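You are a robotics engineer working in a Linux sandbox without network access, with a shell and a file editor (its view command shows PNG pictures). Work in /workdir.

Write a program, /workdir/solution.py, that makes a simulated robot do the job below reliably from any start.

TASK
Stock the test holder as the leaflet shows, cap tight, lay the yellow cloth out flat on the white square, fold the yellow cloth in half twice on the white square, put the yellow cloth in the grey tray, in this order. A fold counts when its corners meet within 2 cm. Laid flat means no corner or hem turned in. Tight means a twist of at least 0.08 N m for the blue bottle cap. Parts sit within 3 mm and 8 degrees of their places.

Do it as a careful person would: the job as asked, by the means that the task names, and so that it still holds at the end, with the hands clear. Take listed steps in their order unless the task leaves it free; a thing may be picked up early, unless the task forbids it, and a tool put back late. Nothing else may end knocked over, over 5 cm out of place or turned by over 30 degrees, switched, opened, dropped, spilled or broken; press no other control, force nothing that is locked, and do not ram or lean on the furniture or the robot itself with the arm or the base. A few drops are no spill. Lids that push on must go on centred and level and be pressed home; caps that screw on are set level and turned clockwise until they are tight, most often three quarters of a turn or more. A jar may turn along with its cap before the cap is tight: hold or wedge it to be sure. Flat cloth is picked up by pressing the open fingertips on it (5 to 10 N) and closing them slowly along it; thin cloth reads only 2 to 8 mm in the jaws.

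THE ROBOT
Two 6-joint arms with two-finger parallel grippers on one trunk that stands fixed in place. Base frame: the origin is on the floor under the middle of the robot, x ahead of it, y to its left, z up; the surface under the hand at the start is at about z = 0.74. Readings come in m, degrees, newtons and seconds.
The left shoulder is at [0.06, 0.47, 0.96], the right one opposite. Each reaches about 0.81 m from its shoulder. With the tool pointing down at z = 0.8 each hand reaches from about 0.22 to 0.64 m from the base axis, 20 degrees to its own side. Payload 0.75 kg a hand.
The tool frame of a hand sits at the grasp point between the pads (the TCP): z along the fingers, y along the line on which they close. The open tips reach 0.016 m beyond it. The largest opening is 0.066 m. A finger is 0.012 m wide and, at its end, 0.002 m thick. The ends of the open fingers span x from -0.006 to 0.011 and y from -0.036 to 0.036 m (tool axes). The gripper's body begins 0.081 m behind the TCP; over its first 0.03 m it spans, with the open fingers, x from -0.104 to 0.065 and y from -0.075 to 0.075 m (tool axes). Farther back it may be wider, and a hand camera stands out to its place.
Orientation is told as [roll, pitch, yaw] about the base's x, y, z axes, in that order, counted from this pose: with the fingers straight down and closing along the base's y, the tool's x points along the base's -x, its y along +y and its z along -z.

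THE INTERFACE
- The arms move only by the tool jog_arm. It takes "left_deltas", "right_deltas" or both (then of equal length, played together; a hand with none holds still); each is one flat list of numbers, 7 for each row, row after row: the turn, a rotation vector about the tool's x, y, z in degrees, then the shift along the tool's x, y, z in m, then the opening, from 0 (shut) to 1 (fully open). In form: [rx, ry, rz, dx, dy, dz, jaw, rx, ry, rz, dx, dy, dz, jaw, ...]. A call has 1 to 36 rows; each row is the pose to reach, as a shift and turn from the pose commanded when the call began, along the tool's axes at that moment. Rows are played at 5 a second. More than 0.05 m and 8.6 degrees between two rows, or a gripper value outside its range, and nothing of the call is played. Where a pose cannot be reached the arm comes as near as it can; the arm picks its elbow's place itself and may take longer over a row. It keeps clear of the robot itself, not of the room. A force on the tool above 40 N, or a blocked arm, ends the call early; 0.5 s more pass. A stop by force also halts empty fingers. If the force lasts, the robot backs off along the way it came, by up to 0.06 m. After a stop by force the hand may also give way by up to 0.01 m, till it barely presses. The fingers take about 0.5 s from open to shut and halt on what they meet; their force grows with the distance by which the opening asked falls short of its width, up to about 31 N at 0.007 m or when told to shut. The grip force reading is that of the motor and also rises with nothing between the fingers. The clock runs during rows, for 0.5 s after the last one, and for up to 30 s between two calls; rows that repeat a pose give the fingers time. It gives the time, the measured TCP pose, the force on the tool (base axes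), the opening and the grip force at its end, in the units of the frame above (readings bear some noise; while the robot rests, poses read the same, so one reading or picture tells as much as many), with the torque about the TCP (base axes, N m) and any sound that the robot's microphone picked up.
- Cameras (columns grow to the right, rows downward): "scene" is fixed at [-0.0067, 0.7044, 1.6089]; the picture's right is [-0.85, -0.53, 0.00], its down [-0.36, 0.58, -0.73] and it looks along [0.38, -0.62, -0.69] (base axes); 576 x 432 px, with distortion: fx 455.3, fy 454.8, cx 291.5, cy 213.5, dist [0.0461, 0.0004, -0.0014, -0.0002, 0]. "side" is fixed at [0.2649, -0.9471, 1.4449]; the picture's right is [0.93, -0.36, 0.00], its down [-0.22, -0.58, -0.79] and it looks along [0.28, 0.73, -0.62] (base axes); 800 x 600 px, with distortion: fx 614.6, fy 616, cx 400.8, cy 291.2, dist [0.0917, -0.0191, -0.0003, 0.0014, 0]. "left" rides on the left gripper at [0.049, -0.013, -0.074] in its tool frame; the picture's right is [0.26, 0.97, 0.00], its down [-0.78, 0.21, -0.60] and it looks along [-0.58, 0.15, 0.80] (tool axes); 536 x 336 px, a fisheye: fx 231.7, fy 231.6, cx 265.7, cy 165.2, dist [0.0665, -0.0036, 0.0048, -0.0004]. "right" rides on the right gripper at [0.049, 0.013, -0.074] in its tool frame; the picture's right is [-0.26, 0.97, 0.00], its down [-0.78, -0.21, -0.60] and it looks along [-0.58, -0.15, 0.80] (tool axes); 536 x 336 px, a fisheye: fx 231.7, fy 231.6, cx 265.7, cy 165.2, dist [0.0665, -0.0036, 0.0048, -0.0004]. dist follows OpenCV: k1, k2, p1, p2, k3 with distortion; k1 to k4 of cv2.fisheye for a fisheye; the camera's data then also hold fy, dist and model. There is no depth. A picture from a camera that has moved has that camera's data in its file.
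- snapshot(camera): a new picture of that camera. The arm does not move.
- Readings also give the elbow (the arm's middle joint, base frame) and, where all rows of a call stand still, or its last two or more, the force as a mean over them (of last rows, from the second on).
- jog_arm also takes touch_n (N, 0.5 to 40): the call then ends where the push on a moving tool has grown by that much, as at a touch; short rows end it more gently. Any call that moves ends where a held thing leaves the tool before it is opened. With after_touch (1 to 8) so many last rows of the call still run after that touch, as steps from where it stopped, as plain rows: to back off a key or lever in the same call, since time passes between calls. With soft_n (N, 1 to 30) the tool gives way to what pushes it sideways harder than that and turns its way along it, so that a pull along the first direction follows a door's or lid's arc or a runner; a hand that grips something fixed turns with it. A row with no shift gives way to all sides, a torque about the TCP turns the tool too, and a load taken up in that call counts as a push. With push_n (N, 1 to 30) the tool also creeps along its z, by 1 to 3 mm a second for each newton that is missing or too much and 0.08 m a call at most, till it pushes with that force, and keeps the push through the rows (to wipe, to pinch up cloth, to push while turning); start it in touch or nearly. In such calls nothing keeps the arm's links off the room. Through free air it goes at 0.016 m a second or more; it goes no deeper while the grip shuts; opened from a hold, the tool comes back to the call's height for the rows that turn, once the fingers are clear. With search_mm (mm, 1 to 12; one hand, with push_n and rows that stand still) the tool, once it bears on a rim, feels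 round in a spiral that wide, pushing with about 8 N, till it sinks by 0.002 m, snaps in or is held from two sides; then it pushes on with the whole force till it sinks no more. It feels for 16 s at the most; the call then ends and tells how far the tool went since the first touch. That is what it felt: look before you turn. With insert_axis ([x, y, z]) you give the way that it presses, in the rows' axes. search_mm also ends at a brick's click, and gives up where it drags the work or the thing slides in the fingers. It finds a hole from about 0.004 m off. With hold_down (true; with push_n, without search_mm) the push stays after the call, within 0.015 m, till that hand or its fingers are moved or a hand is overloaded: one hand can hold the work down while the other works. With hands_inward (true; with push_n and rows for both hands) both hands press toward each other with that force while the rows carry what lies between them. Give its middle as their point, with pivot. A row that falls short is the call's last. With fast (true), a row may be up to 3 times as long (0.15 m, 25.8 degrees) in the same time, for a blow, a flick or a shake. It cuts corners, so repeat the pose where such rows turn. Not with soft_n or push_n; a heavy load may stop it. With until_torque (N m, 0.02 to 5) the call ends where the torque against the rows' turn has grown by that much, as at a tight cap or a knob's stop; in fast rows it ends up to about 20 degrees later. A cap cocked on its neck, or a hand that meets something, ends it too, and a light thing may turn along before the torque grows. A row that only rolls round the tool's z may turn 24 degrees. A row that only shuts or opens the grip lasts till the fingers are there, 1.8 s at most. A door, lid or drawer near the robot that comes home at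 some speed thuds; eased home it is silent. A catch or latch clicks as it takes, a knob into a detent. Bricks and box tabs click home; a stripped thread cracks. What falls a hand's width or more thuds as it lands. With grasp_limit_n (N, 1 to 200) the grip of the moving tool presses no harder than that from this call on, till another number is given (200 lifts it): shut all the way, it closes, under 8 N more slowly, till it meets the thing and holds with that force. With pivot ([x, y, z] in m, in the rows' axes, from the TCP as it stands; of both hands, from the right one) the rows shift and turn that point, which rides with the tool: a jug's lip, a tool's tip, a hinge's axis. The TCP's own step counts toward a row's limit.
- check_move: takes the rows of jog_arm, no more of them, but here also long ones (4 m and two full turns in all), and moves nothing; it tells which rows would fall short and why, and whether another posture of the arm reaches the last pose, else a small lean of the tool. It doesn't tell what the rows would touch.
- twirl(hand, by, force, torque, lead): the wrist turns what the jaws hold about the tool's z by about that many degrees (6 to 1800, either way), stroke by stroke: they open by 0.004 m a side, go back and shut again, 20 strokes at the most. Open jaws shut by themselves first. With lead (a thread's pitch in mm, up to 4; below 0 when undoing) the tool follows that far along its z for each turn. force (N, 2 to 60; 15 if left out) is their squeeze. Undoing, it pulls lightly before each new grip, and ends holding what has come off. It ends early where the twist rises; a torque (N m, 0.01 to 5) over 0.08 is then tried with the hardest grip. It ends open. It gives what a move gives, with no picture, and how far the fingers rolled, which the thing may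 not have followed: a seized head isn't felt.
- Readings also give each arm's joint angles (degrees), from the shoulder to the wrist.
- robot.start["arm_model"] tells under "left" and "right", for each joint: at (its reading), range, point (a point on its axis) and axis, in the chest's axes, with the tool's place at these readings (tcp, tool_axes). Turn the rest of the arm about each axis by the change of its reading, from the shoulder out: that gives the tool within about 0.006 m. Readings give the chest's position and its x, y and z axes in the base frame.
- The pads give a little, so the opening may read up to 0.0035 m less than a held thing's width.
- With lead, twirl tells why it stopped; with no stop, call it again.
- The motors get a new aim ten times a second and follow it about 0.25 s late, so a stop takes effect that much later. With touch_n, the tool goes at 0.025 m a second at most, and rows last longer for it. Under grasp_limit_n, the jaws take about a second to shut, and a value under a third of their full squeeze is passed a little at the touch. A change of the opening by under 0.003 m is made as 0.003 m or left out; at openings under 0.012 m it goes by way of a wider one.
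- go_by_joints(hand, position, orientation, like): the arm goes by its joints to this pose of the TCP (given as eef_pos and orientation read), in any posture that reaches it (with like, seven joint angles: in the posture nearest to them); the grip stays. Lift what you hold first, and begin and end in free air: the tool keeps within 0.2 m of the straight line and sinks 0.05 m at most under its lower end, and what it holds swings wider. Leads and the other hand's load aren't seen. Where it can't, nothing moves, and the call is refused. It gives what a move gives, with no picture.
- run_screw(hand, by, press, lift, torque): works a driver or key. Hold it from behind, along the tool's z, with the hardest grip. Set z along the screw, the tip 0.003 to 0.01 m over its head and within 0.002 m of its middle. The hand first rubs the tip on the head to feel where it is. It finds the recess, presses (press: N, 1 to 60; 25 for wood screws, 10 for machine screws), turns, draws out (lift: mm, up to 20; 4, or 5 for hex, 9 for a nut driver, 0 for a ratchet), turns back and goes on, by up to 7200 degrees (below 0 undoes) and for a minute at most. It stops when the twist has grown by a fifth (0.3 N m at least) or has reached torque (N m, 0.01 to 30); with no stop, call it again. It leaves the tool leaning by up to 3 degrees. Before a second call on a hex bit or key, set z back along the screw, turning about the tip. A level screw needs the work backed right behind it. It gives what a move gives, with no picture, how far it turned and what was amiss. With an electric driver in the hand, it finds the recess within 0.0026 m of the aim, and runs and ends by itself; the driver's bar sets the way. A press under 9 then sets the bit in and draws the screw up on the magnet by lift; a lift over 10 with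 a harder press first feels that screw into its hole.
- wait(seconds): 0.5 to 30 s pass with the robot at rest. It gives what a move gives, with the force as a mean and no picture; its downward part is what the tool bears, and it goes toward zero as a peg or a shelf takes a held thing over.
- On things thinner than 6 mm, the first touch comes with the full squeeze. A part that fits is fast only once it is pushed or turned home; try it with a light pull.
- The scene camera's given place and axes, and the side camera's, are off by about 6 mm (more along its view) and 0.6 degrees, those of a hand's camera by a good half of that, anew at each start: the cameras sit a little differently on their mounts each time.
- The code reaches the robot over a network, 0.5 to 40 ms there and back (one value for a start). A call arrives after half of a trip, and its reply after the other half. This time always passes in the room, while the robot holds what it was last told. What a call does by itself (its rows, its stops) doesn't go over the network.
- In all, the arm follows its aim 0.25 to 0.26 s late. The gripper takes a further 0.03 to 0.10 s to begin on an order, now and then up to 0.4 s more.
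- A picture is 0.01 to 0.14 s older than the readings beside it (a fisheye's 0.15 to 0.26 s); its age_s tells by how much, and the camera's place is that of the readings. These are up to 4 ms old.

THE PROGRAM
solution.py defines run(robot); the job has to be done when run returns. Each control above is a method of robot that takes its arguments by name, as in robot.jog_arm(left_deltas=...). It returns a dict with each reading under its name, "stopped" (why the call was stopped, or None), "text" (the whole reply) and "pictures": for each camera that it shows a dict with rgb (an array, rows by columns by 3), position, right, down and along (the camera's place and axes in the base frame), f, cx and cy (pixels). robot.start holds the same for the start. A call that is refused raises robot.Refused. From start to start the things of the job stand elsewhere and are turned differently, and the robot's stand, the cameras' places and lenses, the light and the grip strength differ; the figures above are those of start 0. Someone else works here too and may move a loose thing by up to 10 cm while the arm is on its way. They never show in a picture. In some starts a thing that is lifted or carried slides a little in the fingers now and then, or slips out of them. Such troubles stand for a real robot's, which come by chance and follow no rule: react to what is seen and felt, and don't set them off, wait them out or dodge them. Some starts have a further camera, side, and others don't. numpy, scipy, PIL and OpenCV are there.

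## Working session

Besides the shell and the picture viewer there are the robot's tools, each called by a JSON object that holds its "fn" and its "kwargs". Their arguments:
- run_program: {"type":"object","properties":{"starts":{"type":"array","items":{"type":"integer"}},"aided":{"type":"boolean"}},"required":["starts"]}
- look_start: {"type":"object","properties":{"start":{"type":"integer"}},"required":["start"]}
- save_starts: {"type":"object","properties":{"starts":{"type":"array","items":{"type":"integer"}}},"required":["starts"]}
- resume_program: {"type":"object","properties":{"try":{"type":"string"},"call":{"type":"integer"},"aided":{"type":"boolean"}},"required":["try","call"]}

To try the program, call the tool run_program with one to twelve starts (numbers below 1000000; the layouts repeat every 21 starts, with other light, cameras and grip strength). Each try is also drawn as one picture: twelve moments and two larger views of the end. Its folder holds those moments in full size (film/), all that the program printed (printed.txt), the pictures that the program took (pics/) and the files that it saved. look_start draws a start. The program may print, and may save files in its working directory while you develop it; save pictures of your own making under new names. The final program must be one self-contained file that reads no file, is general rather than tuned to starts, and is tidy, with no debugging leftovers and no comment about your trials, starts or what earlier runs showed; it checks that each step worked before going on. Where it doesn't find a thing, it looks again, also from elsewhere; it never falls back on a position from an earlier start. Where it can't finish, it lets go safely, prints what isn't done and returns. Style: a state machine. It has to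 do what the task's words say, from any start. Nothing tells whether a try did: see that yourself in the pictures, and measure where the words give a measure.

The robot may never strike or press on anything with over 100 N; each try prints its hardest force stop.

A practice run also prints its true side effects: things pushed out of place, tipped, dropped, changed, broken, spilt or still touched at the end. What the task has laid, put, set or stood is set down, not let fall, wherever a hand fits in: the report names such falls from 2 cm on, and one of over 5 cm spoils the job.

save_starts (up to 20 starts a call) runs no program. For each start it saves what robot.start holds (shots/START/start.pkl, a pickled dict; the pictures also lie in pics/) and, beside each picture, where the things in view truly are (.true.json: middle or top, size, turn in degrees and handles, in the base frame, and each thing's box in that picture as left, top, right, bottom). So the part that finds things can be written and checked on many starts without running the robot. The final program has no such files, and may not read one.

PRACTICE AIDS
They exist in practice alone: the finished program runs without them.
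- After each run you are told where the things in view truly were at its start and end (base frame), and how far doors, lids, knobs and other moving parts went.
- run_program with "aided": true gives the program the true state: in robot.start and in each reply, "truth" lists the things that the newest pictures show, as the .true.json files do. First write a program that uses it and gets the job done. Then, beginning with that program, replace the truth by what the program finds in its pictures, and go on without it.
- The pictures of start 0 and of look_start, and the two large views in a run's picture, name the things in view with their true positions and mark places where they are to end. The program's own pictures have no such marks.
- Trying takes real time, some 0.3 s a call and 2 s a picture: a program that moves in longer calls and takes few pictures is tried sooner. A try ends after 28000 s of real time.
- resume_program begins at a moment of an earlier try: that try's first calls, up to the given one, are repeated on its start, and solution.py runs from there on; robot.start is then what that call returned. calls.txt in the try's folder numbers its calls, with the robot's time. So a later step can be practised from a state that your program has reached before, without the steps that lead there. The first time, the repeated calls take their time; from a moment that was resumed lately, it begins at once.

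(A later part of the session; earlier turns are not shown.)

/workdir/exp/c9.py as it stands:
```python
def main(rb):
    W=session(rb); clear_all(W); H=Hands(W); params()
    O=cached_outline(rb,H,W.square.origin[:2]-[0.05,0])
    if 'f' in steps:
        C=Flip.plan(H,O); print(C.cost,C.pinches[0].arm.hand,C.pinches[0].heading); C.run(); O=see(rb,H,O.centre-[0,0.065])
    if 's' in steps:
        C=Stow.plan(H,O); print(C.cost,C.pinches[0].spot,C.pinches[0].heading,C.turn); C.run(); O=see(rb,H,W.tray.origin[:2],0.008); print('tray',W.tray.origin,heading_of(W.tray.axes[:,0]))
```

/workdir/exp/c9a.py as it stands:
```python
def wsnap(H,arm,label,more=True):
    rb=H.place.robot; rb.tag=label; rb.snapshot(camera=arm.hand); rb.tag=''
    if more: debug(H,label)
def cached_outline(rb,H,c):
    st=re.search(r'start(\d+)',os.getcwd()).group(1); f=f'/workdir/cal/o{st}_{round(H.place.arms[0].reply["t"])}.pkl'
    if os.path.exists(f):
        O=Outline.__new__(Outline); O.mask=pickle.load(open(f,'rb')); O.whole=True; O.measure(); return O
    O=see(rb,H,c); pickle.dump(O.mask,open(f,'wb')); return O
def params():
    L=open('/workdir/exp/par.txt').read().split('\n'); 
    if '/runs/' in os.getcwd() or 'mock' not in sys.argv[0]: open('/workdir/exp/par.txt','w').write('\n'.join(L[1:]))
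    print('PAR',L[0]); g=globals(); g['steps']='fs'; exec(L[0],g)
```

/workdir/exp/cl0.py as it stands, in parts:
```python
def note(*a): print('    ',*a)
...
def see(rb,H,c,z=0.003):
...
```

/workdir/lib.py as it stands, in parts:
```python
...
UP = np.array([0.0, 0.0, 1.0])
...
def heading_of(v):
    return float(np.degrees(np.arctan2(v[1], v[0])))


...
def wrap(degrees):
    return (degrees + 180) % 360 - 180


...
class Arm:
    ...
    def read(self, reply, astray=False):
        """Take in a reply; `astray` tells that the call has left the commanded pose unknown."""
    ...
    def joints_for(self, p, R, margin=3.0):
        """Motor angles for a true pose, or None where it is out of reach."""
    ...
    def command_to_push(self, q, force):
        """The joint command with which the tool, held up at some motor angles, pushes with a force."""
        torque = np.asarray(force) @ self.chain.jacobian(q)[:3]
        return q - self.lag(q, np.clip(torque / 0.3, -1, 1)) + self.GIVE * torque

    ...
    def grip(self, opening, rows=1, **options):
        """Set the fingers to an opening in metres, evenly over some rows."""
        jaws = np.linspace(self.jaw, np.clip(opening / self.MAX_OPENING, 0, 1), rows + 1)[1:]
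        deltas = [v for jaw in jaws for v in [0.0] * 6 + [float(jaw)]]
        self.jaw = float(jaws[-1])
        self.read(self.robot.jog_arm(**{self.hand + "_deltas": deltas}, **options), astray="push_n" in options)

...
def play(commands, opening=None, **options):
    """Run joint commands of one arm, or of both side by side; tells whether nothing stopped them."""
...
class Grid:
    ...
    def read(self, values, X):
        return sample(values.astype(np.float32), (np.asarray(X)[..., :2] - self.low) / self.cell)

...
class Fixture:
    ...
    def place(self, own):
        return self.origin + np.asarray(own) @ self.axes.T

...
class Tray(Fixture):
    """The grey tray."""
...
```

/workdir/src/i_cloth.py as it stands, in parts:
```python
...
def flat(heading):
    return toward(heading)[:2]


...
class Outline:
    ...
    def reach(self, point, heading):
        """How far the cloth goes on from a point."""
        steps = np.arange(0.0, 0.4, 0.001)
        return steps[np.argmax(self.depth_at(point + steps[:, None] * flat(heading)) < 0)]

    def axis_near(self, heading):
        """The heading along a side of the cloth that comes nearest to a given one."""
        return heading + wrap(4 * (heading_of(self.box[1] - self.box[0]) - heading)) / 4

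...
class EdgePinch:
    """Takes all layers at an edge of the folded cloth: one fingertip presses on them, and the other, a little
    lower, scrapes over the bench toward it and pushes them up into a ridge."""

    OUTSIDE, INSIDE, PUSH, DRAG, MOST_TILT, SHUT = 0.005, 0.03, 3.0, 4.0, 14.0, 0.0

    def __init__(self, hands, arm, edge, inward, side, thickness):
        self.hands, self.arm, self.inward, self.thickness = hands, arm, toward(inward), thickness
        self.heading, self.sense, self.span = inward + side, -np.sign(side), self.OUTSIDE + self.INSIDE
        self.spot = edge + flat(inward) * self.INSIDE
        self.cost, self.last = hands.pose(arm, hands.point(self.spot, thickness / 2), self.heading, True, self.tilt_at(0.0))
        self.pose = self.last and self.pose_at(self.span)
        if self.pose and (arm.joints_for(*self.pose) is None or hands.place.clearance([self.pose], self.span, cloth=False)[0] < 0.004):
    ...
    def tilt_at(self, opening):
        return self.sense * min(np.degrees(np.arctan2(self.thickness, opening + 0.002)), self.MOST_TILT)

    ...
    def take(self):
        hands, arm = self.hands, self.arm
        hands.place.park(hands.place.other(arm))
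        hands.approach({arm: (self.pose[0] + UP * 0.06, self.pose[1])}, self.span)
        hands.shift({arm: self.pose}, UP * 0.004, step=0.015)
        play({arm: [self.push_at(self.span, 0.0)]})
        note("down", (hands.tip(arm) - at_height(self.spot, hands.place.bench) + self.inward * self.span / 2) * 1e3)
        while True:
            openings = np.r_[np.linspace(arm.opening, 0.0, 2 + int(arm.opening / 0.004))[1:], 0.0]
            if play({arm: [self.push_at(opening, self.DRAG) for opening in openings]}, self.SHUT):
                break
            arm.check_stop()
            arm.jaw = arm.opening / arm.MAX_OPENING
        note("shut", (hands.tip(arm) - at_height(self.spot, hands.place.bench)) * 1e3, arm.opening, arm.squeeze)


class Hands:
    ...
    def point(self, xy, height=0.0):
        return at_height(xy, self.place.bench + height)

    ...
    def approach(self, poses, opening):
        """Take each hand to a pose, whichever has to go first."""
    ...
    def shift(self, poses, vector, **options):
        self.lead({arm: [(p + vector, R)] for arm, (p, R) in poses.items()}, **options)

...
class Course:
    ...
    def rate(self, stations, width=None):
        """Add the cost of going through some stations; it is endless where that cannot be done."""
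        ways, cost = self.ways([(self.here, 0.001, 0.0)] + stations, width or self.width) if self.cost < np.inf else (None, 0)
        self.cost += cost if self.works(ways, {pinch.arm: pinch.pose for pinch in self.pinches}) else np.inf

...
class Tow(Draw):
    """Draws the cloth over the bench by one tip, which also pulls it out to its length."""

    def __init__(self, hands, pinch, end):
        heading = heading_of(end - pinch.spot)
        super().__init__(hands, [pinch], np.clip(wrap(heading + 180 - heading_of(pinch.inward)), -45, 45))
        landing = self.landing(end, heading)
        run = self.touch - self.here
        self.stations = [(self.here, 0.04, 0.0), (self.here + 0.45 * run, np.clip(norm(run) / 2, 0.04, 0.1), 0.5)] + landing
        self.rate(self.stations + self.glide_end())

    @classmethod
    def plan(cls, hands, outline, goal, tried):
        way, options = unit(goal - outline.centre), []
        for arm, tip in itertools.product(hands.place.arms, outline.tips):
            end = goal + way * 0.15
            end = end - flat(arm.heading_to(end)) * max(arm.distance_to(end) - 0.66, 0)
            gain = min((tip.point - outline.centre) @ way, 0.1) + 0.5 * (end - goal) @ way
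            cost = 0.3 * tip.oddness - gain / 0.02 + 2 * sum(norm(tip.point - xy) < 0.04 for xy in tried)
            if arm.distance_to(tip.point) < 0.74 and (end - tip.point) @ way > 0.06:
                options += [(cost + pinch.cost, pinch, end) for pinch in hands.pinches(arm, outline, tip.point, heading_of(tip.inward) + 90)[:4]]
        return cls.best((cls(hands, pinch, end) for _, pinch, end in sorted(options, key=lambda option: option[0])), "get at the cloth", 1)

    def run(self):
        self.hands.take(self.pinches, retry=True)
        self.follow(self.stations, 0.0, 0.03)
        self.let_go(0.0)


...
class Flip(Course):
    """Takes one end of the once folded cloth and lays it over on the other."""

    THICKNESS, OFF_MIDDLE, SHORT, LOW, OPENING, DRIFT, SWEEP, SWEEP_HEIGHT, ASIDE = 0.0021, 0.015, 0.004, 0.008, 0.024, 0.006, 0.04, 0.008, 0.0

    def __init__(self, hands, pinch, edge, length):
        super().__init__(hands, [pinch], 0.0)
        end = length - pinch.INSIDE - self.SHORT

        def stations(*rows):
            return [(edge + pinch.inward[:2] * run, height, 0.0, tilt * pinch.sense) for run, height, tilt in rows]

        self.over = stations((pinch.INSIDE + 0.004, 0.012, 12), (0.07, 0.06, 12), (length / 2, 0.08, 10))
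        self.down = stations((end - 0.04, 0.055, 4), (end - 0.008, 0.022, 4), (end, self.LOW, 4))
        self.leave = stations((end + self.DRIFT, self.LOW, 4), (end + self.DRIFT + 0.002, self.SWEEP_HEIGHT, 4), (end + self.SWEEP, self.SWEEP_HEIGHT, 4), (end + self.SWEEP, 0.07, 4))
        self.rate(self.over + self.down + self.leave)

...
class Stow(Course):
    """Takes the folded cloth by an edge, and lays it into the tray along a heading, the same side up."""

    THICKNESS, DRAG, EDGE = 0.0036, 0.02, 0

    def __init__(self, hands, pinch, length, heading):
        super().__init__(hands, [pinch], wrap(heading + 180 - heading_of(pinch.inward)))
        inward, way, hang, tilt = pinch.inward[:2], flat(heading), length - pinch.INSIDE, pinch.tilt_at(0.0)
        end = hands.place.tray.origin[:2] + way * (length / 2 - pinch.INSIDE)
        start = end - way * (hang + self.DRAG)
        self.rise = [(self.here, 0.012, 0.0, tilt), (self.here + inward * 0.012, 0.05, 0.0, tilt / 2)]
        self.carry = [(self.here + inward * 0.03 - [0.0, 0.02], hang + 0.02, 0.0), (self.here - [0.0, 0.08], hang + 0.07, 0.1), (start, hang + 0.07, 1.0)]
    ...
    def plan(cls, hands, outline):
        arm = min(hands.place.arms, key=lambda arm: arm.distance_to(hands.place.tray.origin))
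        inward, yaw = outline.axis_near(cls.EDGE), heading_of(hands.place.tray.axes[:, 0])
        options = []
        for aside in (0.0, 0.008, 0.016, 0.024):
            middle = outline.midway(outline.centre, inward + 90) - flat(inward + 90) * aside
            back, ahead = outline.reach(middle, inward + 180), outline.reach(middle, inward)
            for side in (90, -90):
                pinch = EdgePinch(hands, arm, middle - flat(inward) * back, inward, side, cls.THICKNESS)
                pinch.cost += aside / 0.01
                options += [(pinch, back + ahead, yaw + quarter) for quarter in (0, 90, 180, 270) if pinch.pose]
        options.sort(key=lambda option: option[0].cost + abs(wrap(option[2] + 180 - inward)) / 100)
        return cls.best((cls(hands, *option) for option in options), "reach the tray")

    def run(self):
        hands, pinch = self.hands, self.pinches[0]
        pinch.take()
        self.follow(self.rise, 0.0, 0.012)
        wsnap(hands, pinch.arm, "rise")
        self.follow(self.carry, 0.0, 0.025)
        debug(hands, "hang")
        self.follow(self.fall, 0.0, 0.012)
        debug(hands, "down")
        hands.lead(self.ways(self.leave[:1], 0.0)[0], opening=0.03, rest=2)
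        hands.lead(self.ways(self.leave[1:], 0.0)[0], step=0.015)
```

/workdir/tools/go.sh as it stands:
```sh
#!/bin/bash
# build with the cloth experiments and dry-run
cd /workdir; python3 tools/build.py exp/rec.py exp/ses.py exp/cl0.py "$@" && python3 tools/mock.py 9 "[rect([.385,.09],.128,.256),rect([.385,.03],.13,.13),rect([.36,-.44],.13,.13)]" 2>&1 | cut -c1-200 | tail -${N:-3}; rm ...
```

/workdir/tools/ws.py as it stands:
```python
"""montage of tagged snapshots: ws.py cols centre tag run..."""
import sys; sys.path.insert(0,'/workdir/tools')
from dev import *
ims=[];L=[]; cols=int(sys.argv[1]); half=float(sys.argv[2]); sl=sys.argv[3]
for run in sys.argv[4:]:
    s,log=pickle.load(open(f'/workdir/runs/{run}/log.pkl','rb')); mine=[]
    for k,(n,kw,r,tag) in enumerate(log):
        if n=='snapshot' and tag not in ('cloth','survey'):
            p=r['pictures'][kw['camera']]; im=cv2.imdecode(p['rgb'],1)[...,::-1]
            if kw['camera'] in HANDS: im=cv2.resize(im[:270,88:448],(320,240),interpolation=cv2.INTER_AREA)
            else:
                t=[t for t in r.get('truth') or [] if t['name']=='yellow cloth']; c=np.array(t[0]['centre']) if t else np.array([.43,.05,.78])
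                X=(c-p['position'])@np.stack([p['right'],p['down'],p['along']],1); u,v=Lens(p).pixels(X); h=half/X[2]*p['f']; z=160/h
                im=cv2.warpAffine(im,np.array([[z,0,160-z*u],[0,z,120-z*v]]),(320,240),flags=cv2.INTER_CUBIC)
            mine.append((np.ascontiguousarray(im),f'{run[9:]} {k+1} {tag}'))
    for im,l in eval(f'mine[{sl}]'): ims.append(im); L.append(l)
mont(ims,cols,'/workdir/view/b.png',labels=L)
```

View /workdir/view/b.png

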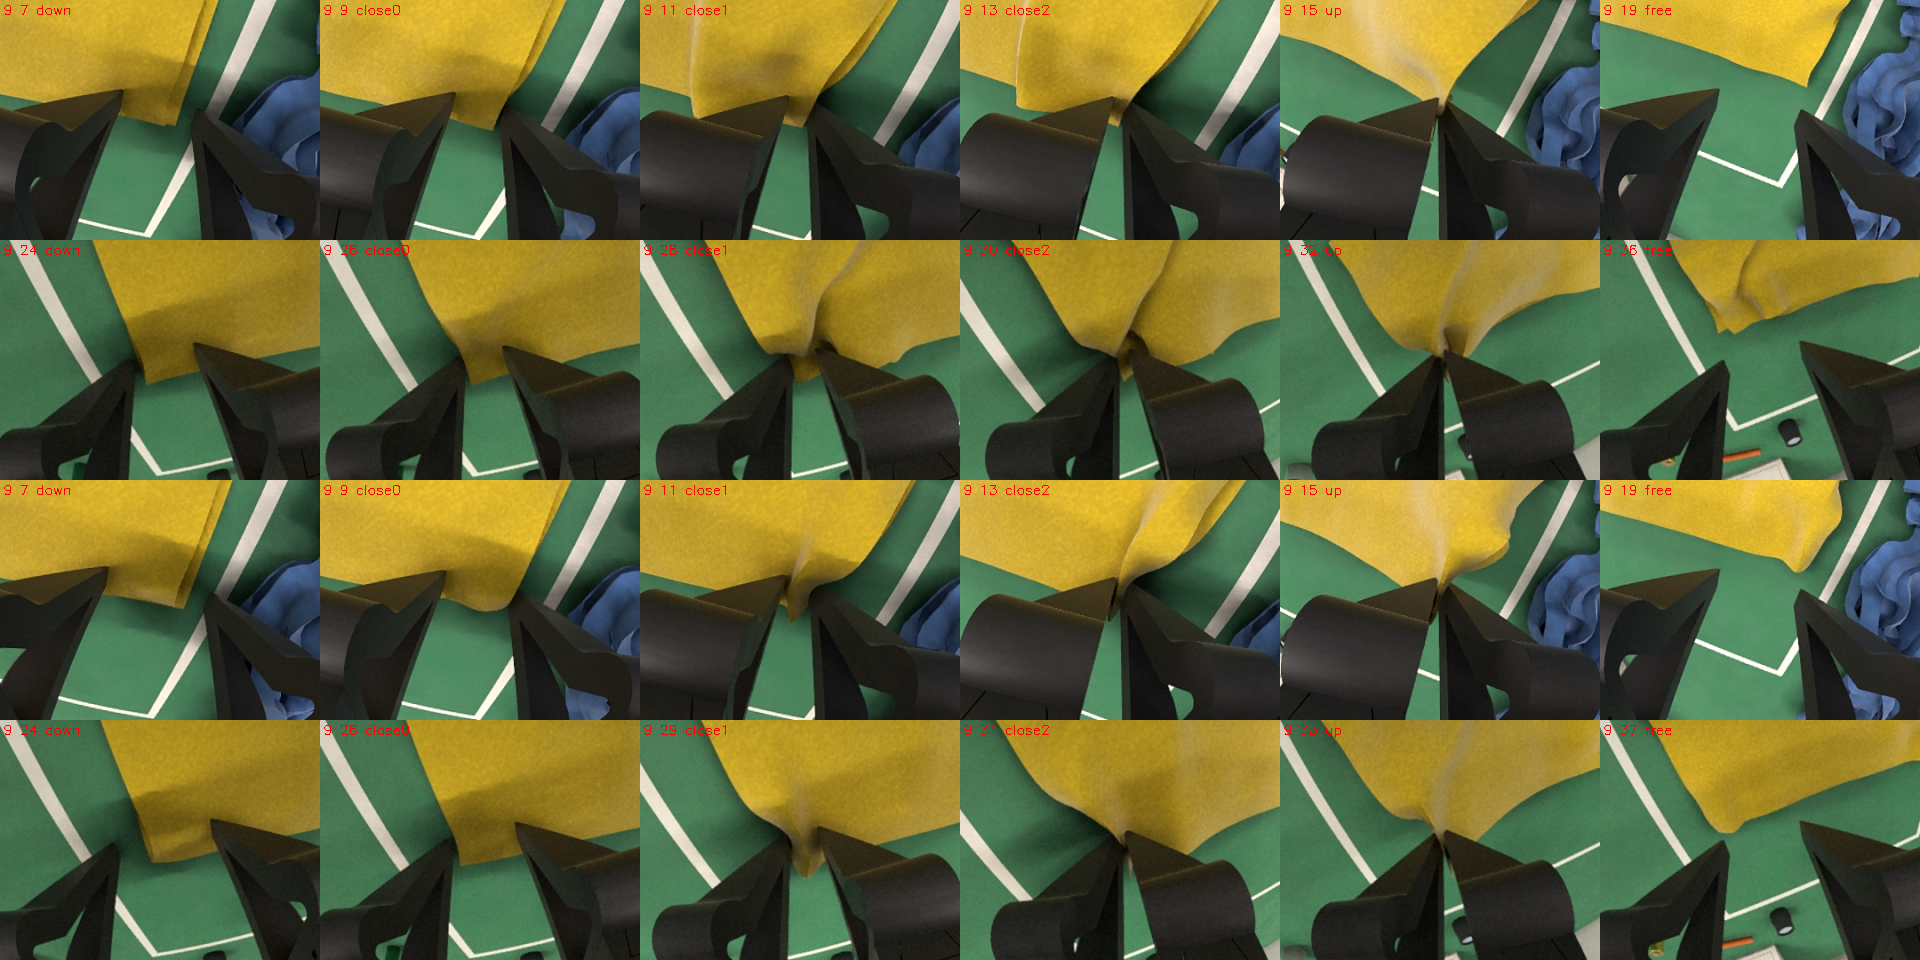

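```bash
cd /workdir; python3 - <<'X'
s=open('src/i_cloth.py').read()
s=s.replace("MOST_TILT, SHUT = 0.005, 0.03, 3.0, 4.0, 14.0, 0.0","MOST_TILT = 0.005, 0.045, 6.5, 3.5, 14.0")
s=s.replace("for opening in openings]}, self.SHUT)","for opening in openings]}, 0.0)")
s=s.replace('''            arm.jaw = arm.opening / arm.MAX_OPENING
        note("shut"''','''            arm.jaw = arm.opening / arm.MAX_OPENING
        arm.grip(0.0, rows=2)
        note("shut"''')
s=s.replace("SWEEP_HEIGHT, ASIDE = 0.0021, 0.015, 0.004, 0.008, 0.024, 0.006, 0.04, 0.008, 0.0","SWEEP_HEIGHT = 0.0016, 0.015, 0.004, 0.008, 0.03, 0.008, 0.06, 0.009")
s=s.replace("stations((pinch.INSIDE + 0.004, 0.012, 12), (0.07, 0.06, 12), (length / 2, 0.08, 10))","stations((pinch.INSIDE, 0.012, 12), (pinch.INSIDE + 0.03, 0.05, 12), (length / 2, 0.068, 10))")
s=s.replace("stations((end - 0.04, 0.055, 4),","stations((end - 0.035, 0.048, 4),")
a=s.index("    THICKNESS, DRAG, EDGE");b=s.index("    @classmethod",a)
s=s[:a]+'''    THICKNESS, EDGE = 0.003, 0

    def __init__(self, hands, pinch, length, heading):
        super().__init__(hands, [pinch], wrap(heading + 180 - heading_of(pinch.inward)))
        inward, way, hang, tilt = pinch.inward[:2], flat(heading), length - pinch.INSIDE, pinch.tilt_at(0.0)
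        tray = hands.place.tray.origin[:2]
        rim, end = tray - way * Tray.HALF, tray + way * (length / 2 - pinch.INSIDE + 0.003)
        self.rise = [(self.here, 0.012, 0.0, tilt), (self.here + inward * 0.012, 0.05, 0.0, tilt / 2)]
        self.carry = [(self.here + inward * 0.03 - [0.0, 0.02], hang + 0.02, 0.0), (self.here - [0.0, 0.08], hang + 0.05, 0.1),
                      (rim - way * 0.1, hang + 0.03, 1.0)]
        self.fall = [(rim - way * 0.05, hang - 0.01, 1.0), (rim + way * 0.02, 0.06, 1.0), (end - way * 0.02, 0.03, 1.0), (end, 0.014, 1.0)]
        self.leave = [(end + way * 0.012, 0.009, 1.0), (end + way * 0.012, 0.07, 1.0)]
        self.rate(self.rise + self.carry + self.fall + self.leave)

'''+s[b:]
s=s.replace("inward, yaw = outline.axis_near(cls.EDGE), heading_of(hands.place.tray.axes[:, 0])","inward, heading = outline.axis_near(cls.EDGE), wrap(4 * heading_of(hands.place.tray.axes[:, 0])) / 4 - 90")
s=s.replace("options += [(pinch, back + ahead, yaw + quarter) for quarter in (0, 90, 180, 270) if pinch.pose]","options += [(pinch, back + ahead, heading)] * bool(pinch.pose)")
s=s.replace("options.sort(key=lambda option: option[0].cost + abs(wrap(option[2] + 180 - inward)) / 100)","options.sort(key=lambda option: option[0].cost)")
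s=s.replace("opening=0.03, rest=2)","opening=0.04, rest=3)")
open('src/i_cloth.py','w').write(s)
X
cat > exp/par.txt <<'X'
pass
EdgePinch.INSIDE=0.038;Flip.THICKNESS=0.0013;Stow.THICKNESS=0.0027;Flip.SWEEP=0.053
X
N=30 tools/go.sh exp/c9a.py exp/c9.py | grep -v "0.31, 0.798"
```

```text
start 9 bench 0.7386 [('cell', [0.582, -0.318, 0.763]), ('bottle', [0.561, -0.221, 0.775]), ('cell', [0.669, -0.165, 0.762]), ('cell', [0.541, -0.13, 0.762]), ('cap', [0.674, -0.451, 0.745]), ('loupe'
PAR pass
13 10.0 area 0.5 True [0.384 0.089] 0 [128. 128. 128.] [250. 250. 250.] gaps [0. 0. 0. 0.] 
0.2077772898238985 left 0.0
     down [-10.243   8.111  -0.005]
     shut [-13.696   0.737  -0.032] 0.002 20
40 42.3 area 0.26 True [0.383 0.03 ] 0 [130. 130. 130.] [127. 127. 127.] gaps [0. 0. 2. 0.] 
1.482553418332457 [0.363 0.03 ] -90.0 96.6925446091671
     down [ -7.737 -14.652  -0.068]
     shut [  4.29  -20.288  -0.084] 0.002 20
61 44.8 area 0.25 True [ 0.358 -0.446] 0 [128. 128. 128.] [128. 128. 128.] gaps [0. 0. 0. 0.] 
tray [ 0.36  -0.426  0.738] 6.692544609167103

min gap 0.3435708670440111
```

{"fn": "resume_program", "kwargs": {"try": "027_start9", "call": 160, "aided": true}}

```text
start 9: the program ran to its end; ended at 355 s after 50 calls; force stops 0; side effects: none; picture: runs/041_start9/film.png
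truly, at the start (base frame, m): cleaner bottle middle [0.559, -0.221, 0.776], turned 163.0 degrees; black loupe middle [0.621, 0.003, 0.755], turned -69.0 degrees; orange brush middle [0.639, -0.094, 0.745], turned 164.0 degrees; green test cell middle [0.58, -0.318, 0.765], turned 53.0 degrees; green test cell middle [0.538, -0.13, 0.765], turned 150.0 degrees; green test cell middle [0.666, -0.165, 0.765], turned -96.0 degrees; blue bottle cap middle [0.671, -0.452, 0.747], turned -171.0 degrees; yellow cloth middle [0.414, -0.223, 0.757], its own corners [[0.374, -0.148, 0.741], [0.335, -0.24, 0.748], [0.38, -0.318, 0.746], [0.501, -0.217, 0.741]], 31% lying open; white square top [0.435, 0.09, 0.74], turned -90.0 degrees; grey tray top [0.357, -0.426, 0.743], turned -83.0 degrees; folded blue t-shirt middle [0.454, 0.736, 0.769], turned -89.0 degrees; folded blue t-shirt middle [0.459, 0.742, 0.75], turned -91.0 degrees; grey tray middle [0.357, -0.426, 0.751], turned -83.0 degrees; blue t-shirt middle [0.505, 0.417, 0.757], its own corners (two of the hem, then the upper outer ends) [[0.35, 0.239, 0.767], [0.602, 0.361, 0.796], [0.644, 0.41, 0.799], [0.304, 0.541, 0.744]], the middle of its top edge [0.587, 0.537, 0.757], 30% lying open; silver power switch middle [0.305, -0.586, 0.757], turned -90.0 degrees; green safe speaker middle [0.347, -0.586, 0.756], turned -90.0 degrees
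truly, at the end (base frame, m): cleaner bottle middle [0.559, -0.221, 0.776], turned 163.0 degrees; black loupe middle [0.621, 0.003, 0.755], turned -69.0 degrees; orange brush middle [0.639, -0.094, 0.745], turned 164.0 degrees; green test cell middle [0.58, -0.318, 0.765], turned 53.0 degrees; green test cell middle [0.538, -0.13, 0.765], turned 150.0 degrees; green test cell middle [0.666, -0.165, 0.765], turned -96.0 degrees; blue bottle cap middle [0.671, -0.452, 0.747], turned -171.0 degrees; yellow cloth middle [0.355, -0.365, 0.758], its own corners [[0.434, -0.37, 0.749], [0.383, -0.268, 0.741], [0.374, -0.254, 0.741], [0.403, -0.329, 0.763]], 34% lying open; white square top [0.435, 0.09, 0.74], turned -90.0 degrees; grey tray top [0.357, -0.426, 0.743], turned -83.0 degrees; silver power switch middle [0.305, -0.622, 0.757], turned -90.0 degrees; silver power switch middle [0.305, -0.658, 0.757], turned -90.0 degrees; silver power switch middle [0.305, -0.586, 0.757], turned -90.0 degrees; green safe speaker middle [0.347, -0.622, 0.756], turned -90.0 degrees; silver power switch middle [0.305, -0.694, 0.757], turned -90.0 degrees; green safe speaker middle [0.347, -0.658, 0.756], turned -90.0 degrees
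```

{"fn": "resume_program", "kwargs": {"try": "027_start9", "call": 160, "aided": true}}

```text
start 9: the program ran to its end; ended at 354 s after 50 calls; force stops 0; side effects: none; picture: runs/042_start9/film.png
truly, at the start (base frame, m): cleaner bottle middle [0.559, -0.221, 0.776], turned 163.0 degrees; black loupe middle [0.621, 0.003, 0.755], turned -69.0 degrees; orange brush middle [0.639, -0.094, 0.745], turned 164.0 degrees; green test cell middle [0.58, -0.318, 0.765], turned 53.0 degrees; green test cell middle [0.538, -0.13, 0.765], turned 150.0 degrees; green test cell middle [0.666, -0.165, 0.765], turned -96.0 degrees; blue bottle cap middle [0.671, -0.452, 0.747], turned -171.0 degrees; yellow cloth middle [0.414, -0.223, 0.757], its own corners [[0.374, -0.148, 0.741], [0.335, -0.24, 0.748], [0.38, -0.318, 0.746], [0.501, -0.217, 0.741]], 31% lying open; white square top [0.435, 0.09, 0.74], turned -90.0 degrees; grey tray top [0.357, -0.426, 0.743], turned -83.0 degrees; folded blue t-shirt middle [0.454, 0.736, 0.769], turned -89.0 degrees; folded blue t-shirt middle [0.459, 0.742, 0.75], turned -91.0 degrees; grey tray middle [0.357, -0.426, 0.751], turned -83.0 degrees; blue t-shirt middle [0.505, 0.417, 0.757], its own corners (two of the hem, then the upper outer ends) [[0.35, 0.239, 0.767], [0.602, 0.361, 0.796], [0.644, 0.41, 0.799], [0.304, 0.541, 0.744]], the middle of its top edge [0.587, 0.537, 0.757], 30% lying open; silver power switch middle [0.305, -0.586, 0.757], turned -90.0 degrees; green safe speaker middle [0.347, -0.586, 0.756], turned -90.0 degrees
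truly, at the end (base frame, m): cleaner bottle middle [0.559, -0.221, 0.776], turned 163.0 degrees; black loupe middle [0.621, 0.003, 0.755], turned -69.0 degrees; orange brush middle [0.639, -0.094, 0.745], turned 164.0 degrees; green test cell middle [0.58, -0.318, 0.765], turned 53.0 degrees; green test cell middle [0.538, -0.13, 0.765], turned 150.0 degrees; green test cell middle [0.666, -0.165, 0.765], turned -96.0 degrees; blue bottle cap middle [0.671, -0.452, 0.747], turned -171.0 degrees; yellow cloth middle [0.349, -0.377, 0.755], its own corners [[0.412, -0.361, 0.751], [0.38, -0.271, 0.741], [0.38, -0.272, 0.741], [0.379, -0.339, 0.75]], 32% lying open; white square top [0.435, 0.09, 0.74], turned -90.0 degrees; grey tray top [0.357, -0.426, 0.743], turned -83.0 degrees; silver power switch middle [0.305, -0.622, 0.757], turned -90.0 degrees; silver power switch middle [0.305, -0.658, 0.757], turned -90.0 degrees; silver power switch middle [0.305, -0.586, 0.757], turned -90.0 degrees; green safe speaker middle [0.347, -0.622, 0.756], turned -90.0 degrees; silver power switch middle [0.305, -0.694, 0.757], turned -90.0 degrees; green safe speaker middle [0.347, -0.658, 0.756], turned -90.0 degrees
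```

```bash
cd /workdir; cat > tools/ex.sh <<'X'
#!/bin/bash
cd /workdir; for r in "$@"; do tail -n +2 runs/$r/out.txt | cut -c1-170; done; python3 tools/ws.py ${C:-5} 0.15 "${S:-:}" "$@"; python3 tools/sh.py 6 266 "$@"; python3 - <<'Y'
import cv2,numpy as np
a,b=cv2.imread('/workdir/view/a.png'),cv2.imread('/workdir/view/b.png'); w=max(a.shape[1],b.shape[1])
cv2.imwrite('/workdir/view/b.png',np.vstack([np.pad(x,((0,0),(0,w-x.shape[1]),(0,0))) for x in (b,a)]))
Y
X
cat tools/sh.py | head -30; C=4 tools/ex.sh 041_start9 042_start9
```

```text
"""montage of the top views saved by see(): sh.py cols size run..."""
import sys; sys.path.insert(0,'/workdir/tools')
from dev import *
def draw(s,size,half=0.2):
    c=s['centre']; k=size/2/half; g=CLOTH_GRID
    f=lambda X:np.stack([size/2-(np.asarray(X)[...,1]-c[1])*k,size/2-(np.asarray(X)[...,0]-c[0])*k],-1)
    u,v=np.meshgrid(np.arange(size),np.arange(size)); X=np.stack([c[0]-(v-size/2)/k,c[1]-(u-size/2)/k],-1)
    im=np.ascontiguousarray(sample(s['im'],(X-g.low)/g.cell)[...,::-1])
    cv2.polylines(im,[(f(s['border'])*8).astype(np.int32)],True,(0,0,120),1,cv2.LINE_AA,3)
    if s['true']:
        for p,col in zip(s['true']['own_corners'],[(0,0,255),(255,0,0),(255,0,255),(255,255,255)]): dots(im,f(p),col,3)
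    for spot,h in s['marks']:
        d=toward(h+90)[:2]*0.015; cv2.line(im,tuple(f(spot+d).astype(int).tolist()),tuple(f(spot-d).astype(int).tolist()),(0,0,0),2)
    return im
if __name__=='__main__':
    cols,size=int(sys.argv[1]),int(sys.argv[2]); ims=[];L=[]
    for run in sys.argv[3:]:
        run,_,sl=run.partition(':')
        S=pickle.load(open(f'/workdir/runs/{run}/shots.pkl','rb')); S=eval(f'S[{sl or ":"}]')
        for s in S: ims.append(draw(s,size)); L.append(f"{run[9:]} #{s['call']} {s['area']:.2f} {s['true']['lies_open'] if s['true'] else ''}")
        while len(ims)%cols and len(sys.argv)>4: ims.append(np.zeros((size,size,3),np.uint8)); L.append('')
    mont(ims,cols,'/workdir/view/a.png',labels=L)
PAR pass
0.22058732635100853 left 0.0
     down [-2.141  2.055  2.284]
     shut [-1.055  8.151  2.455] 0.0034 33.0
    180 12 (0.27, 0.77, [[440, 29, 753], [451, -34, 741], [449, -35, 741], [437, 34, 759]])
    open 15 (0.27, 0.766, [[446, -9, 766], [451, -34, 741], [449, -35, 741], [446, -14, 766]])
29 313.3 area 0.28 True [0.39  0.032] 0 [136. 132. 134.] [133. 133. 129.] gaps [3. 8. 6. 4.] 
    true (0.27, 0.758, [[447, -21, 756], [451, -34, 741], [449, -35, 741], [450, -23, 757]])
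1.479756767048734 [0.369 0.031] -90.0 96.6925446091671
     down [-0.756 -1.232  2.956]
     shut [-12.19    5.216   2.679] 0.0031 15.3
    rise 38 (0.23, 0.805, [[439, -30, 747], [451, -34, 741], [450, -35, 741], [451, -28, 754]])
    hang 40 (0.27, 0.882, [[418, -230, 792], [406, -90, 742], [405, -87, 741], [404, -246, 750]])
    down 42 (0.32, 0.785, [[434, -371, 747], [383, -270, 741], [374, -254, 741], [403, -329, 763]])
50 317.6 area 0.33 True [ 0.362 -0.364] 28 [113. 114.  69.] [186. 194. 164.] gaps [ 6. 32. 45. 14.] 
    true (0.34, 0.786, [[434, -370, 749], [383, -268, 741], [374, -254, 741], [403, -329, 763]])
tray [ 0.36  -0.426  0.738] 6.692544609167103
PAR EdgePinch.INSIDE=0.038;Flip.THICKNESS=0.0013;Stow.THICKNESS=0.0027;Flip.SWEEP=0.053
0.223357687813739 left 0.0
     down [-2.82   1.259  2.218]
     shut [-1.818  5.731  2.862] 0.0095 31.6
    180 12 (0.27, 0.786, [[444, 29, 754], [451, -34, 741], [450, -34, 742], [438, 27, 763]])
    open 15 (0.27, 0.763, [[449, -14, 763], [451, -34, 741], [450, -34, 742], [445, -20, 762]])
29 311.7 area 0.28 True [0.39  0.032] 0 [136. 132. 136.] [133. 133. 131.] gaps [3. 6. 4. 4.] 
    true (0.27, 0.759, [[449, -20, 758], [451, -34, 741], [450, -34, 742], [447, -23, 759]])
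1.483369917909522 [0.362 0.031] -90.0 96.6925446091671
     down [-1.679 -2.79   2.783]
     shut [-11.237   4.035   3.   ] 0.0027 12.7
    rise 38 (0.22, 0.807, [[446, -22, 755], [455, -31, 741], [456, -29, 741], [451, -20, 755]])
    hang 40 (0.22, 0.886, [[404, -242, 781], [396, -95, 741], [398, -98, 741], [376, -247, 751]])
    down 42 (0.31, 0.778, [[408, -358, 751], [381, -271, 741], [382, -271, 741], [371, -340, 758]])
50 316.2 area 0.32 True [ 0.357 -0.374] 21 [131. 106.  84.] [166. 180. 188.] gaps [ 4. 36. 37. 15.] 
    true (0.32, 0.778, [[412, -361, 751], [380, -271, 741], [380, -272, 741], [379, -339, 750]])
tray [ 0.36  -0.426  0.738] 6.692544609167103
```

View /workdir/view/b.png

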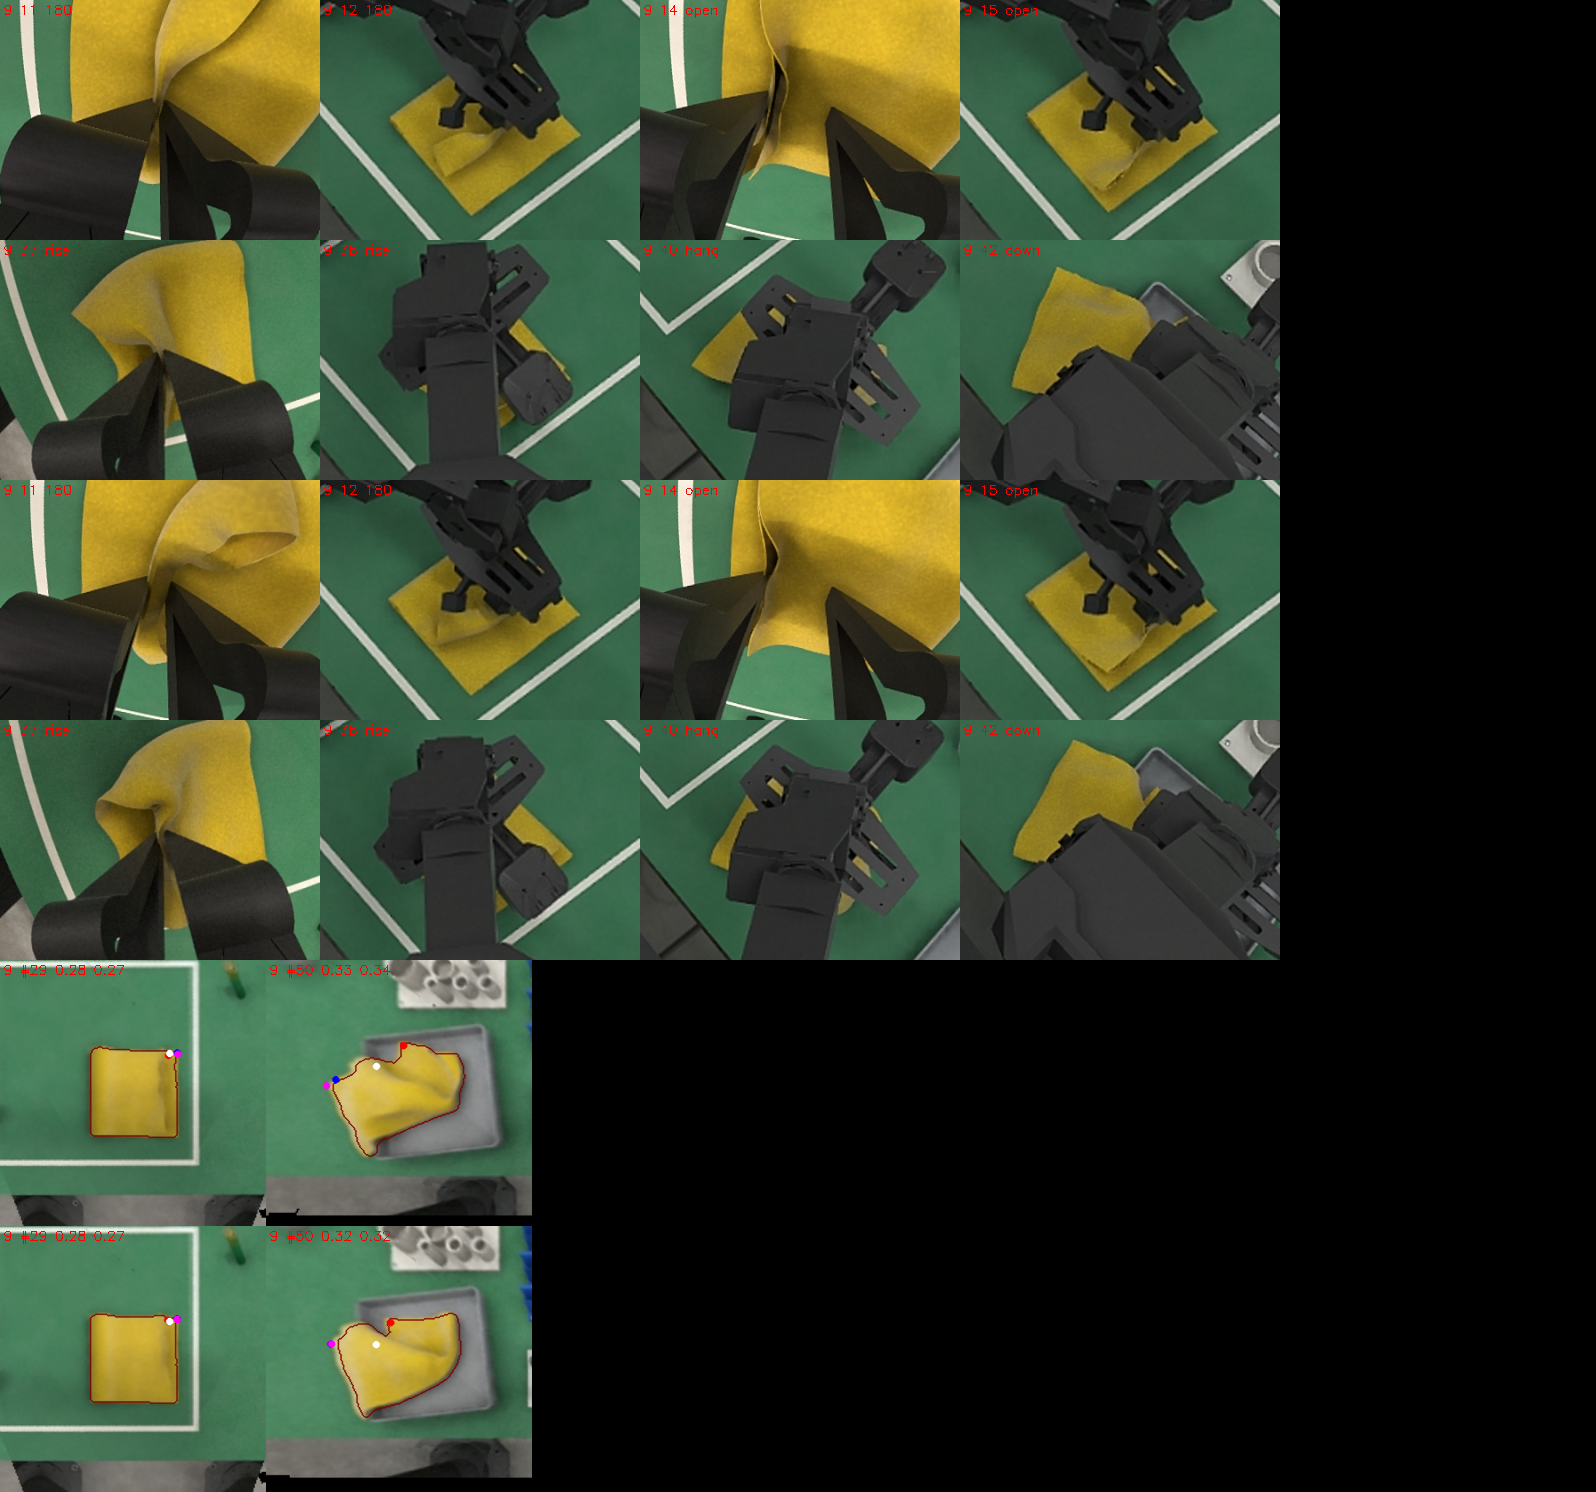

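```bash
cd /workdir; python3 - <<'X'
s=open('src/i_cloth.py').read()
s=s.replace("MOST_TILT = 0.005, 0.045, 6.5, 3.5, 14.0","MOST_TILT, SHUT = 0.005, 0.04, 6.5, 2.5, 14.0, 0.0")
s=s.replace("openings = np.r_[np.linspace(arm.opening, 0.0, 2 + int(arm.opening / 0.004))[1:], 0.0]","openings = np.r_[np.linspace(arm.opening, 0.0, 2 + int(arm.opening / 0.004))[1:], 0.0]")
s=s.replace("for opening in openings]}, 0.0)","for opening in openings]}, self.SHUT)").replace("arm.grip(0.0, rows=2)","arm.grip(self.SHUT, rows=2)")
s=s.replace("SWEEP_HEIGHT = 0.0016, 0.015, 0.004, 0.008, 0.03, 0.008, 0.06, 0.009","SWEEP_HEIGHT = 0.0014, 0.015, 0.002, 0.008, 0.03, 0.008, 0.055, 0.009")
s=s.replace("(end - 0.008, 0.022, 4), (end, self.LOW, 4))","(end - 0.008, max(0.022, self.LOW + 0.005), 4), (end, self.LOW, 4))")
s=s.replace("THICKNESS, EDGE = 0.003, 0","THICKNESS, EDGE = 0.0018, 0")
s=s.replace('''        self.carry = [(self.here + inward * 0.03 - [0.0, 0.02], hang + 0.02, 0.0), (self.here - [0.0, 0.08], hang + 0.05, 0.1),
                      (rim - way * 0.1, hang + 0.03, 1.0)]
        self.fall = [(rim - way * 0.05, hang - 0.01, 1.0), (rim + way * 0.02, 0.06, 1.0),''','''        self.carry = [(self.here + inward * 0.01 - [0.0, 0.07], 0.05, 0.3), (rim - way * 0.18, 0.05, 1.0)]
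        self.fall = [(rim - way * 0.05, 0.055, 1.0), (rim + way * 0.02, 0.055, 1.0),''')
open('src/i_cloth.py','w').write(s)
s=open('exp/c9.py').read()
s=s.replace("    if 's' in steps:","""    if 'p' in steps:
        arm=W.arms[0]; c=O.centre+flat(-90)*(O.reach(O.centre,-90)-0.012)
        pose=H.pose(arm,H.point(c+[0.022,0],0.003),90,True)[1] or H.pose(arm,H.point(c+[0.022,0],0.003),-90,True)[1]
        H.approach({arm:(pose[0]+UP*0.05,pose[1])},0.055); H.shift({arm:pose},UP*0.004,step=0.012); play({arm:[arm.command_to_push(arm.joints_for(*pose),-UP*6)]*3}); wsnap(H,arm,'press')
        H.shift({arm:pose},UP*0.05,step=0.012); wsnap(H,arm,'pressed'); O=see(rb,H,O.centre)
    if 's' in steps:""")
open('exp/c9.py','w').write(s)
X
cat > exp/par.txt <<'X'
steps='fps'
EdgePinch.SHUT=0.002;Flip.LOW=0.025;Flip.OPENING=0.044;Flip.DRIFT=0.012;Flip.SWEEP_HEIGHT=0.02;Flip.SHORT=0.006;Stow.THICKNESS=0.0012
X
N=30 tools/go.sh exp/c9a.py exp/c9.py | grep -v "0.31, 0.798" | tail -12
```

```text
0.2220154212911749 left 0.0
     down [-10.258   8.051  -0.005]
     shut [-13.42    2.483  -0.031] 0.002 20
40 42.1 area 0.26 True [0.383 0.03 ] 0 [130. 130. 130.] [127. 127. 127.] gaps [0. 0. 2. 0.] 
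60 65.2 area 0.26 True [0.383 0.03 ] 0 [130. 130. 130.] [127. 127. 127.] gaps [0. 0. 0. 0.] 
1.4853359401599247 [0.358 0.03 ] -90.0 96.6925446091671
     down [ -7.845 -14.692  -0.076]
     shut [  1.176 -19.494  -0.094] 0.002 20
81 67.7 area 0.25 True [ 0.358 -0.446] 0 [128. 128. 128.] [128. 128. 128.] gaps [0. 0. 0. 0.] 
tray [ 0.36  -0.426  0.738] 6.692544609167103

min gap 0.14346812038241183
```

{"fn": "resume_program", "kwargs": {"try": "027_start9", "call": 160, "aided": true}}

```text
start 9: the program ran to its end; ended at 379 s after 70 calls; force stops 0; side effects: none; picture: runs/043_start9/film.png
truly, at the start (base frame, m): cleaner bottle middle [0.559, -0.221, 0.776], turned 163.0 degrees; black loupe middle [0.621, 0.003, 0.755], turned -69.0 degrees; orange brush middle [0.639, -0.094, 0.745], turned 164.0 degrees; green test cell middle [0.58, -0.318, 0.765], turned 53.0 degrees; green test cell middle [0.538, -0.13, 0.765], turned 150.0 degrees; green test cell middle [0.666, -0.165, 0.765], turned -96.0 degrees; blue bottle cap middle [0.671, -0.452, 0.747], turned -171.0 degrees; yellow cloth middle [0.414, -0.223, 0.757], its own corners [[0.374, -0.148, 0.741], [0.335, -0.24, 0.748], [0.38, -0.318, 0.746], [0.501, -0.217, 0.741]], 31% lying open; white square top [0.435, 0.09, 0.74], turned -90.0 degrees; grey tray top [0.357, -0.426, 0.743], turned -83.0 degrees; folded blue t-shirt middle [0.454, 0.736, 0.769], turned -89.0 degrees; folded blue t-shirt middle [0.459, 0.742, 0.75], turned -91.0 degrees; grey tray middle [0.357, -0.426, 0.751], turned -83.0 degrees; blue t-shirt middle [0.505, 0.417, 0.757], its own corners (two of the hem, then the upper outer ends) [[0.35, 0.239, 0.767], [0.602, 0.361, 0.796], [0.644,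 0.41, 0.799], [0.304, 0.541, 0.744]], the middle of its top edge [0.587, 0.537, 0.757], 30% lying open; silver power switch middle [0.305, -0.586, 0.757], turned -90.0 degrees; green safe speaker middle [0.347, -0.586, 0.756], turned -90.0 degrees
truly, at the end (base frame, m): cleaner bottle middle [0.559, -0.221, 0.776], turned 163.0 degrees; black loupe middle [0.621, 0.003, 0.755], turned -69.0 degrees; orange brush middle [0.639, -0.094, 0.745], turned 164.0 degrees; green test cell middle [0.58, -0.318, 0.765], turned 53.0 degrees; green test cell middle [0.538, -0.13, 0.765], turned 150.0 degrees; green test cell middle [0.666, -0.165, 0.765], turned -96.0 degrees; blue bottle cap middle [0.671, -0.452, 0.747], turned -171.0 degrees; yellow cloth middle [0.358, -0.422, 0.748], its own corners [[0.401, -0.357, 0.755], [0.404, -0.348, 0.745], [0.41, -0.354, 0.745], [0.408, -0.356, 0.757]], 26% lying open; white square top [0.435, 0.09, 0.74], turned -90.0 degrees; grey tray top [0.357, -0.426, 0.743], turned -83.0 degrees; silver power switch middle [0.305, -0.622, 0.757], turned -90.0 degrees; silver power switch middle [0.305, -0.658, 0.757], turned -90.0 degrees; silver power switch middle [0.305, -0.586, 0.757], turned -90.0 degrees; green safe speaker middle [0.347, -0.622, 0.756], turned -90.0 degrees; silver power switch middle [0.305, -0.694, 0.757], turned -90.0 degrees; green safe speaker middle [0.347, -0.658, 0.756], turned -90.0 degrees
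```

{"fn": "resume_program", "kwargs": {"try": "027_start9", "call": 160, "aided": true}}

```text
start 9: the program ran to its end; ended at 352 s after 50 calls; force stops 0; side effects: none; picture: runs/044_start9/film.png
truly, at the start (base frame, m): cleaner bottle middle [0.559, -0.221, 0.776], turned 163.0 degrees; black loupe middle [0.621, 0.003, 0.755], turned -69.0 degrees; orange brush middle [0.639, -0.094, 0.745], turned 164.0 degrees; green test cell middle [0.58, -0.318, 0.765], turned 53.0 degrees; green test cell middle [0.538, -0.13, 0.765], turned 150.0 degrees; green test cell middle [0.666, -0.165, 0.765], turned -96.0 degrees; blue bottle cap middle [0.671, -0.452, 0.747], turned -171.0 degrees; yellow cloth middle [0.414, -0.223, 0.757], its own corners [[0.374, -0.148, 0.741], [0.335, -0.24, 0.748], [0.38, -0.318, 0.746], [0.501, -0.217, 0.741]], 31% lying open; white square top [0.435, 0.09, 0.74], turned -90.0 degrees; grey tray top [0.357, -0.426, 0.743], turned -83.0 degrees; folded blue t-shirt middle [0.454, 0.736, 0.769], turned -89.0 degrees; folded blue t-shirt middle [0.459, 0.742, 0.75], turned -91.0 degrees; grey tray middle [0.357, -0.426, 0.751], turned -83.0 degrees; blue t-shirt middle [0.505, 0.417, 0.757], its own corners (two of the hem, then the upper outer ends) [[0.35, 0.239, 0.767], [0.602, 0.361, 0.796], [0.644, 0.41, 0.799], [0.304, 0.541, 0.744]], the middle of its top edge [0.587, 0.537, 0.757], 30% lying open; silver power switch middle [0.305, -0.586, 0.757], turned -90.0 degrees; green safe speaker middle [0.347, -0.586, 0.756], turned -90.0 degrees
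truly, at the end (base frame, m): cleaner bottle middle [0.559, -0.221, 0.776], turned 163.0 degrees; black loupe middle [0.621, 0.003, 0.755], turned -69.0 degrees; orange brush middle [0.639, -0.094, 0.745], turned 164.0 degrees; green test cell middle [0.58, -0.318, 0.765], turned 53.0 degrees; green test cell middle [0.538, -0.13, 0.765], turned 150.0 degrees; green test cell middle [0.666, -0.165, 0.765], turned -96.0 degrees; blue bottle cap middle [0.671, -0.452, 0.747], turned -171.0 degrees; yellow cloth middle [0.365, -0.42, 0.748], its own corners [[0.416, -0.362, 0.758], [0.419, -0.353, 0.745], [0.426, -0.362, 0.746], [0.421, -0.361, 0.762]], 26% lying open; white square top [0.435, 0.09, 0.74], turned -90.0 degrees; grey tray top [0.357, -0.426, 0.743], turned -83.0 degrees; silver power switch middle [0.305, -0.622, 0.757], turned -90.0 degrees; silver power switch middle [0.305, -0.658, 0.757], turned -90.0 degrees; silver power switch middle [0.305, -0.586, 0.757], turned -90.0 degrees; green safe speaker middle [0.347, -0.622, 0.756], turned -90.0 degrees; silver power switch middle [0.305, -0.694, 0.757], turned -90.0 degrees; green safe speaker middle [0.347, -0.658, 0.756], turned -90.0 degrees
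```

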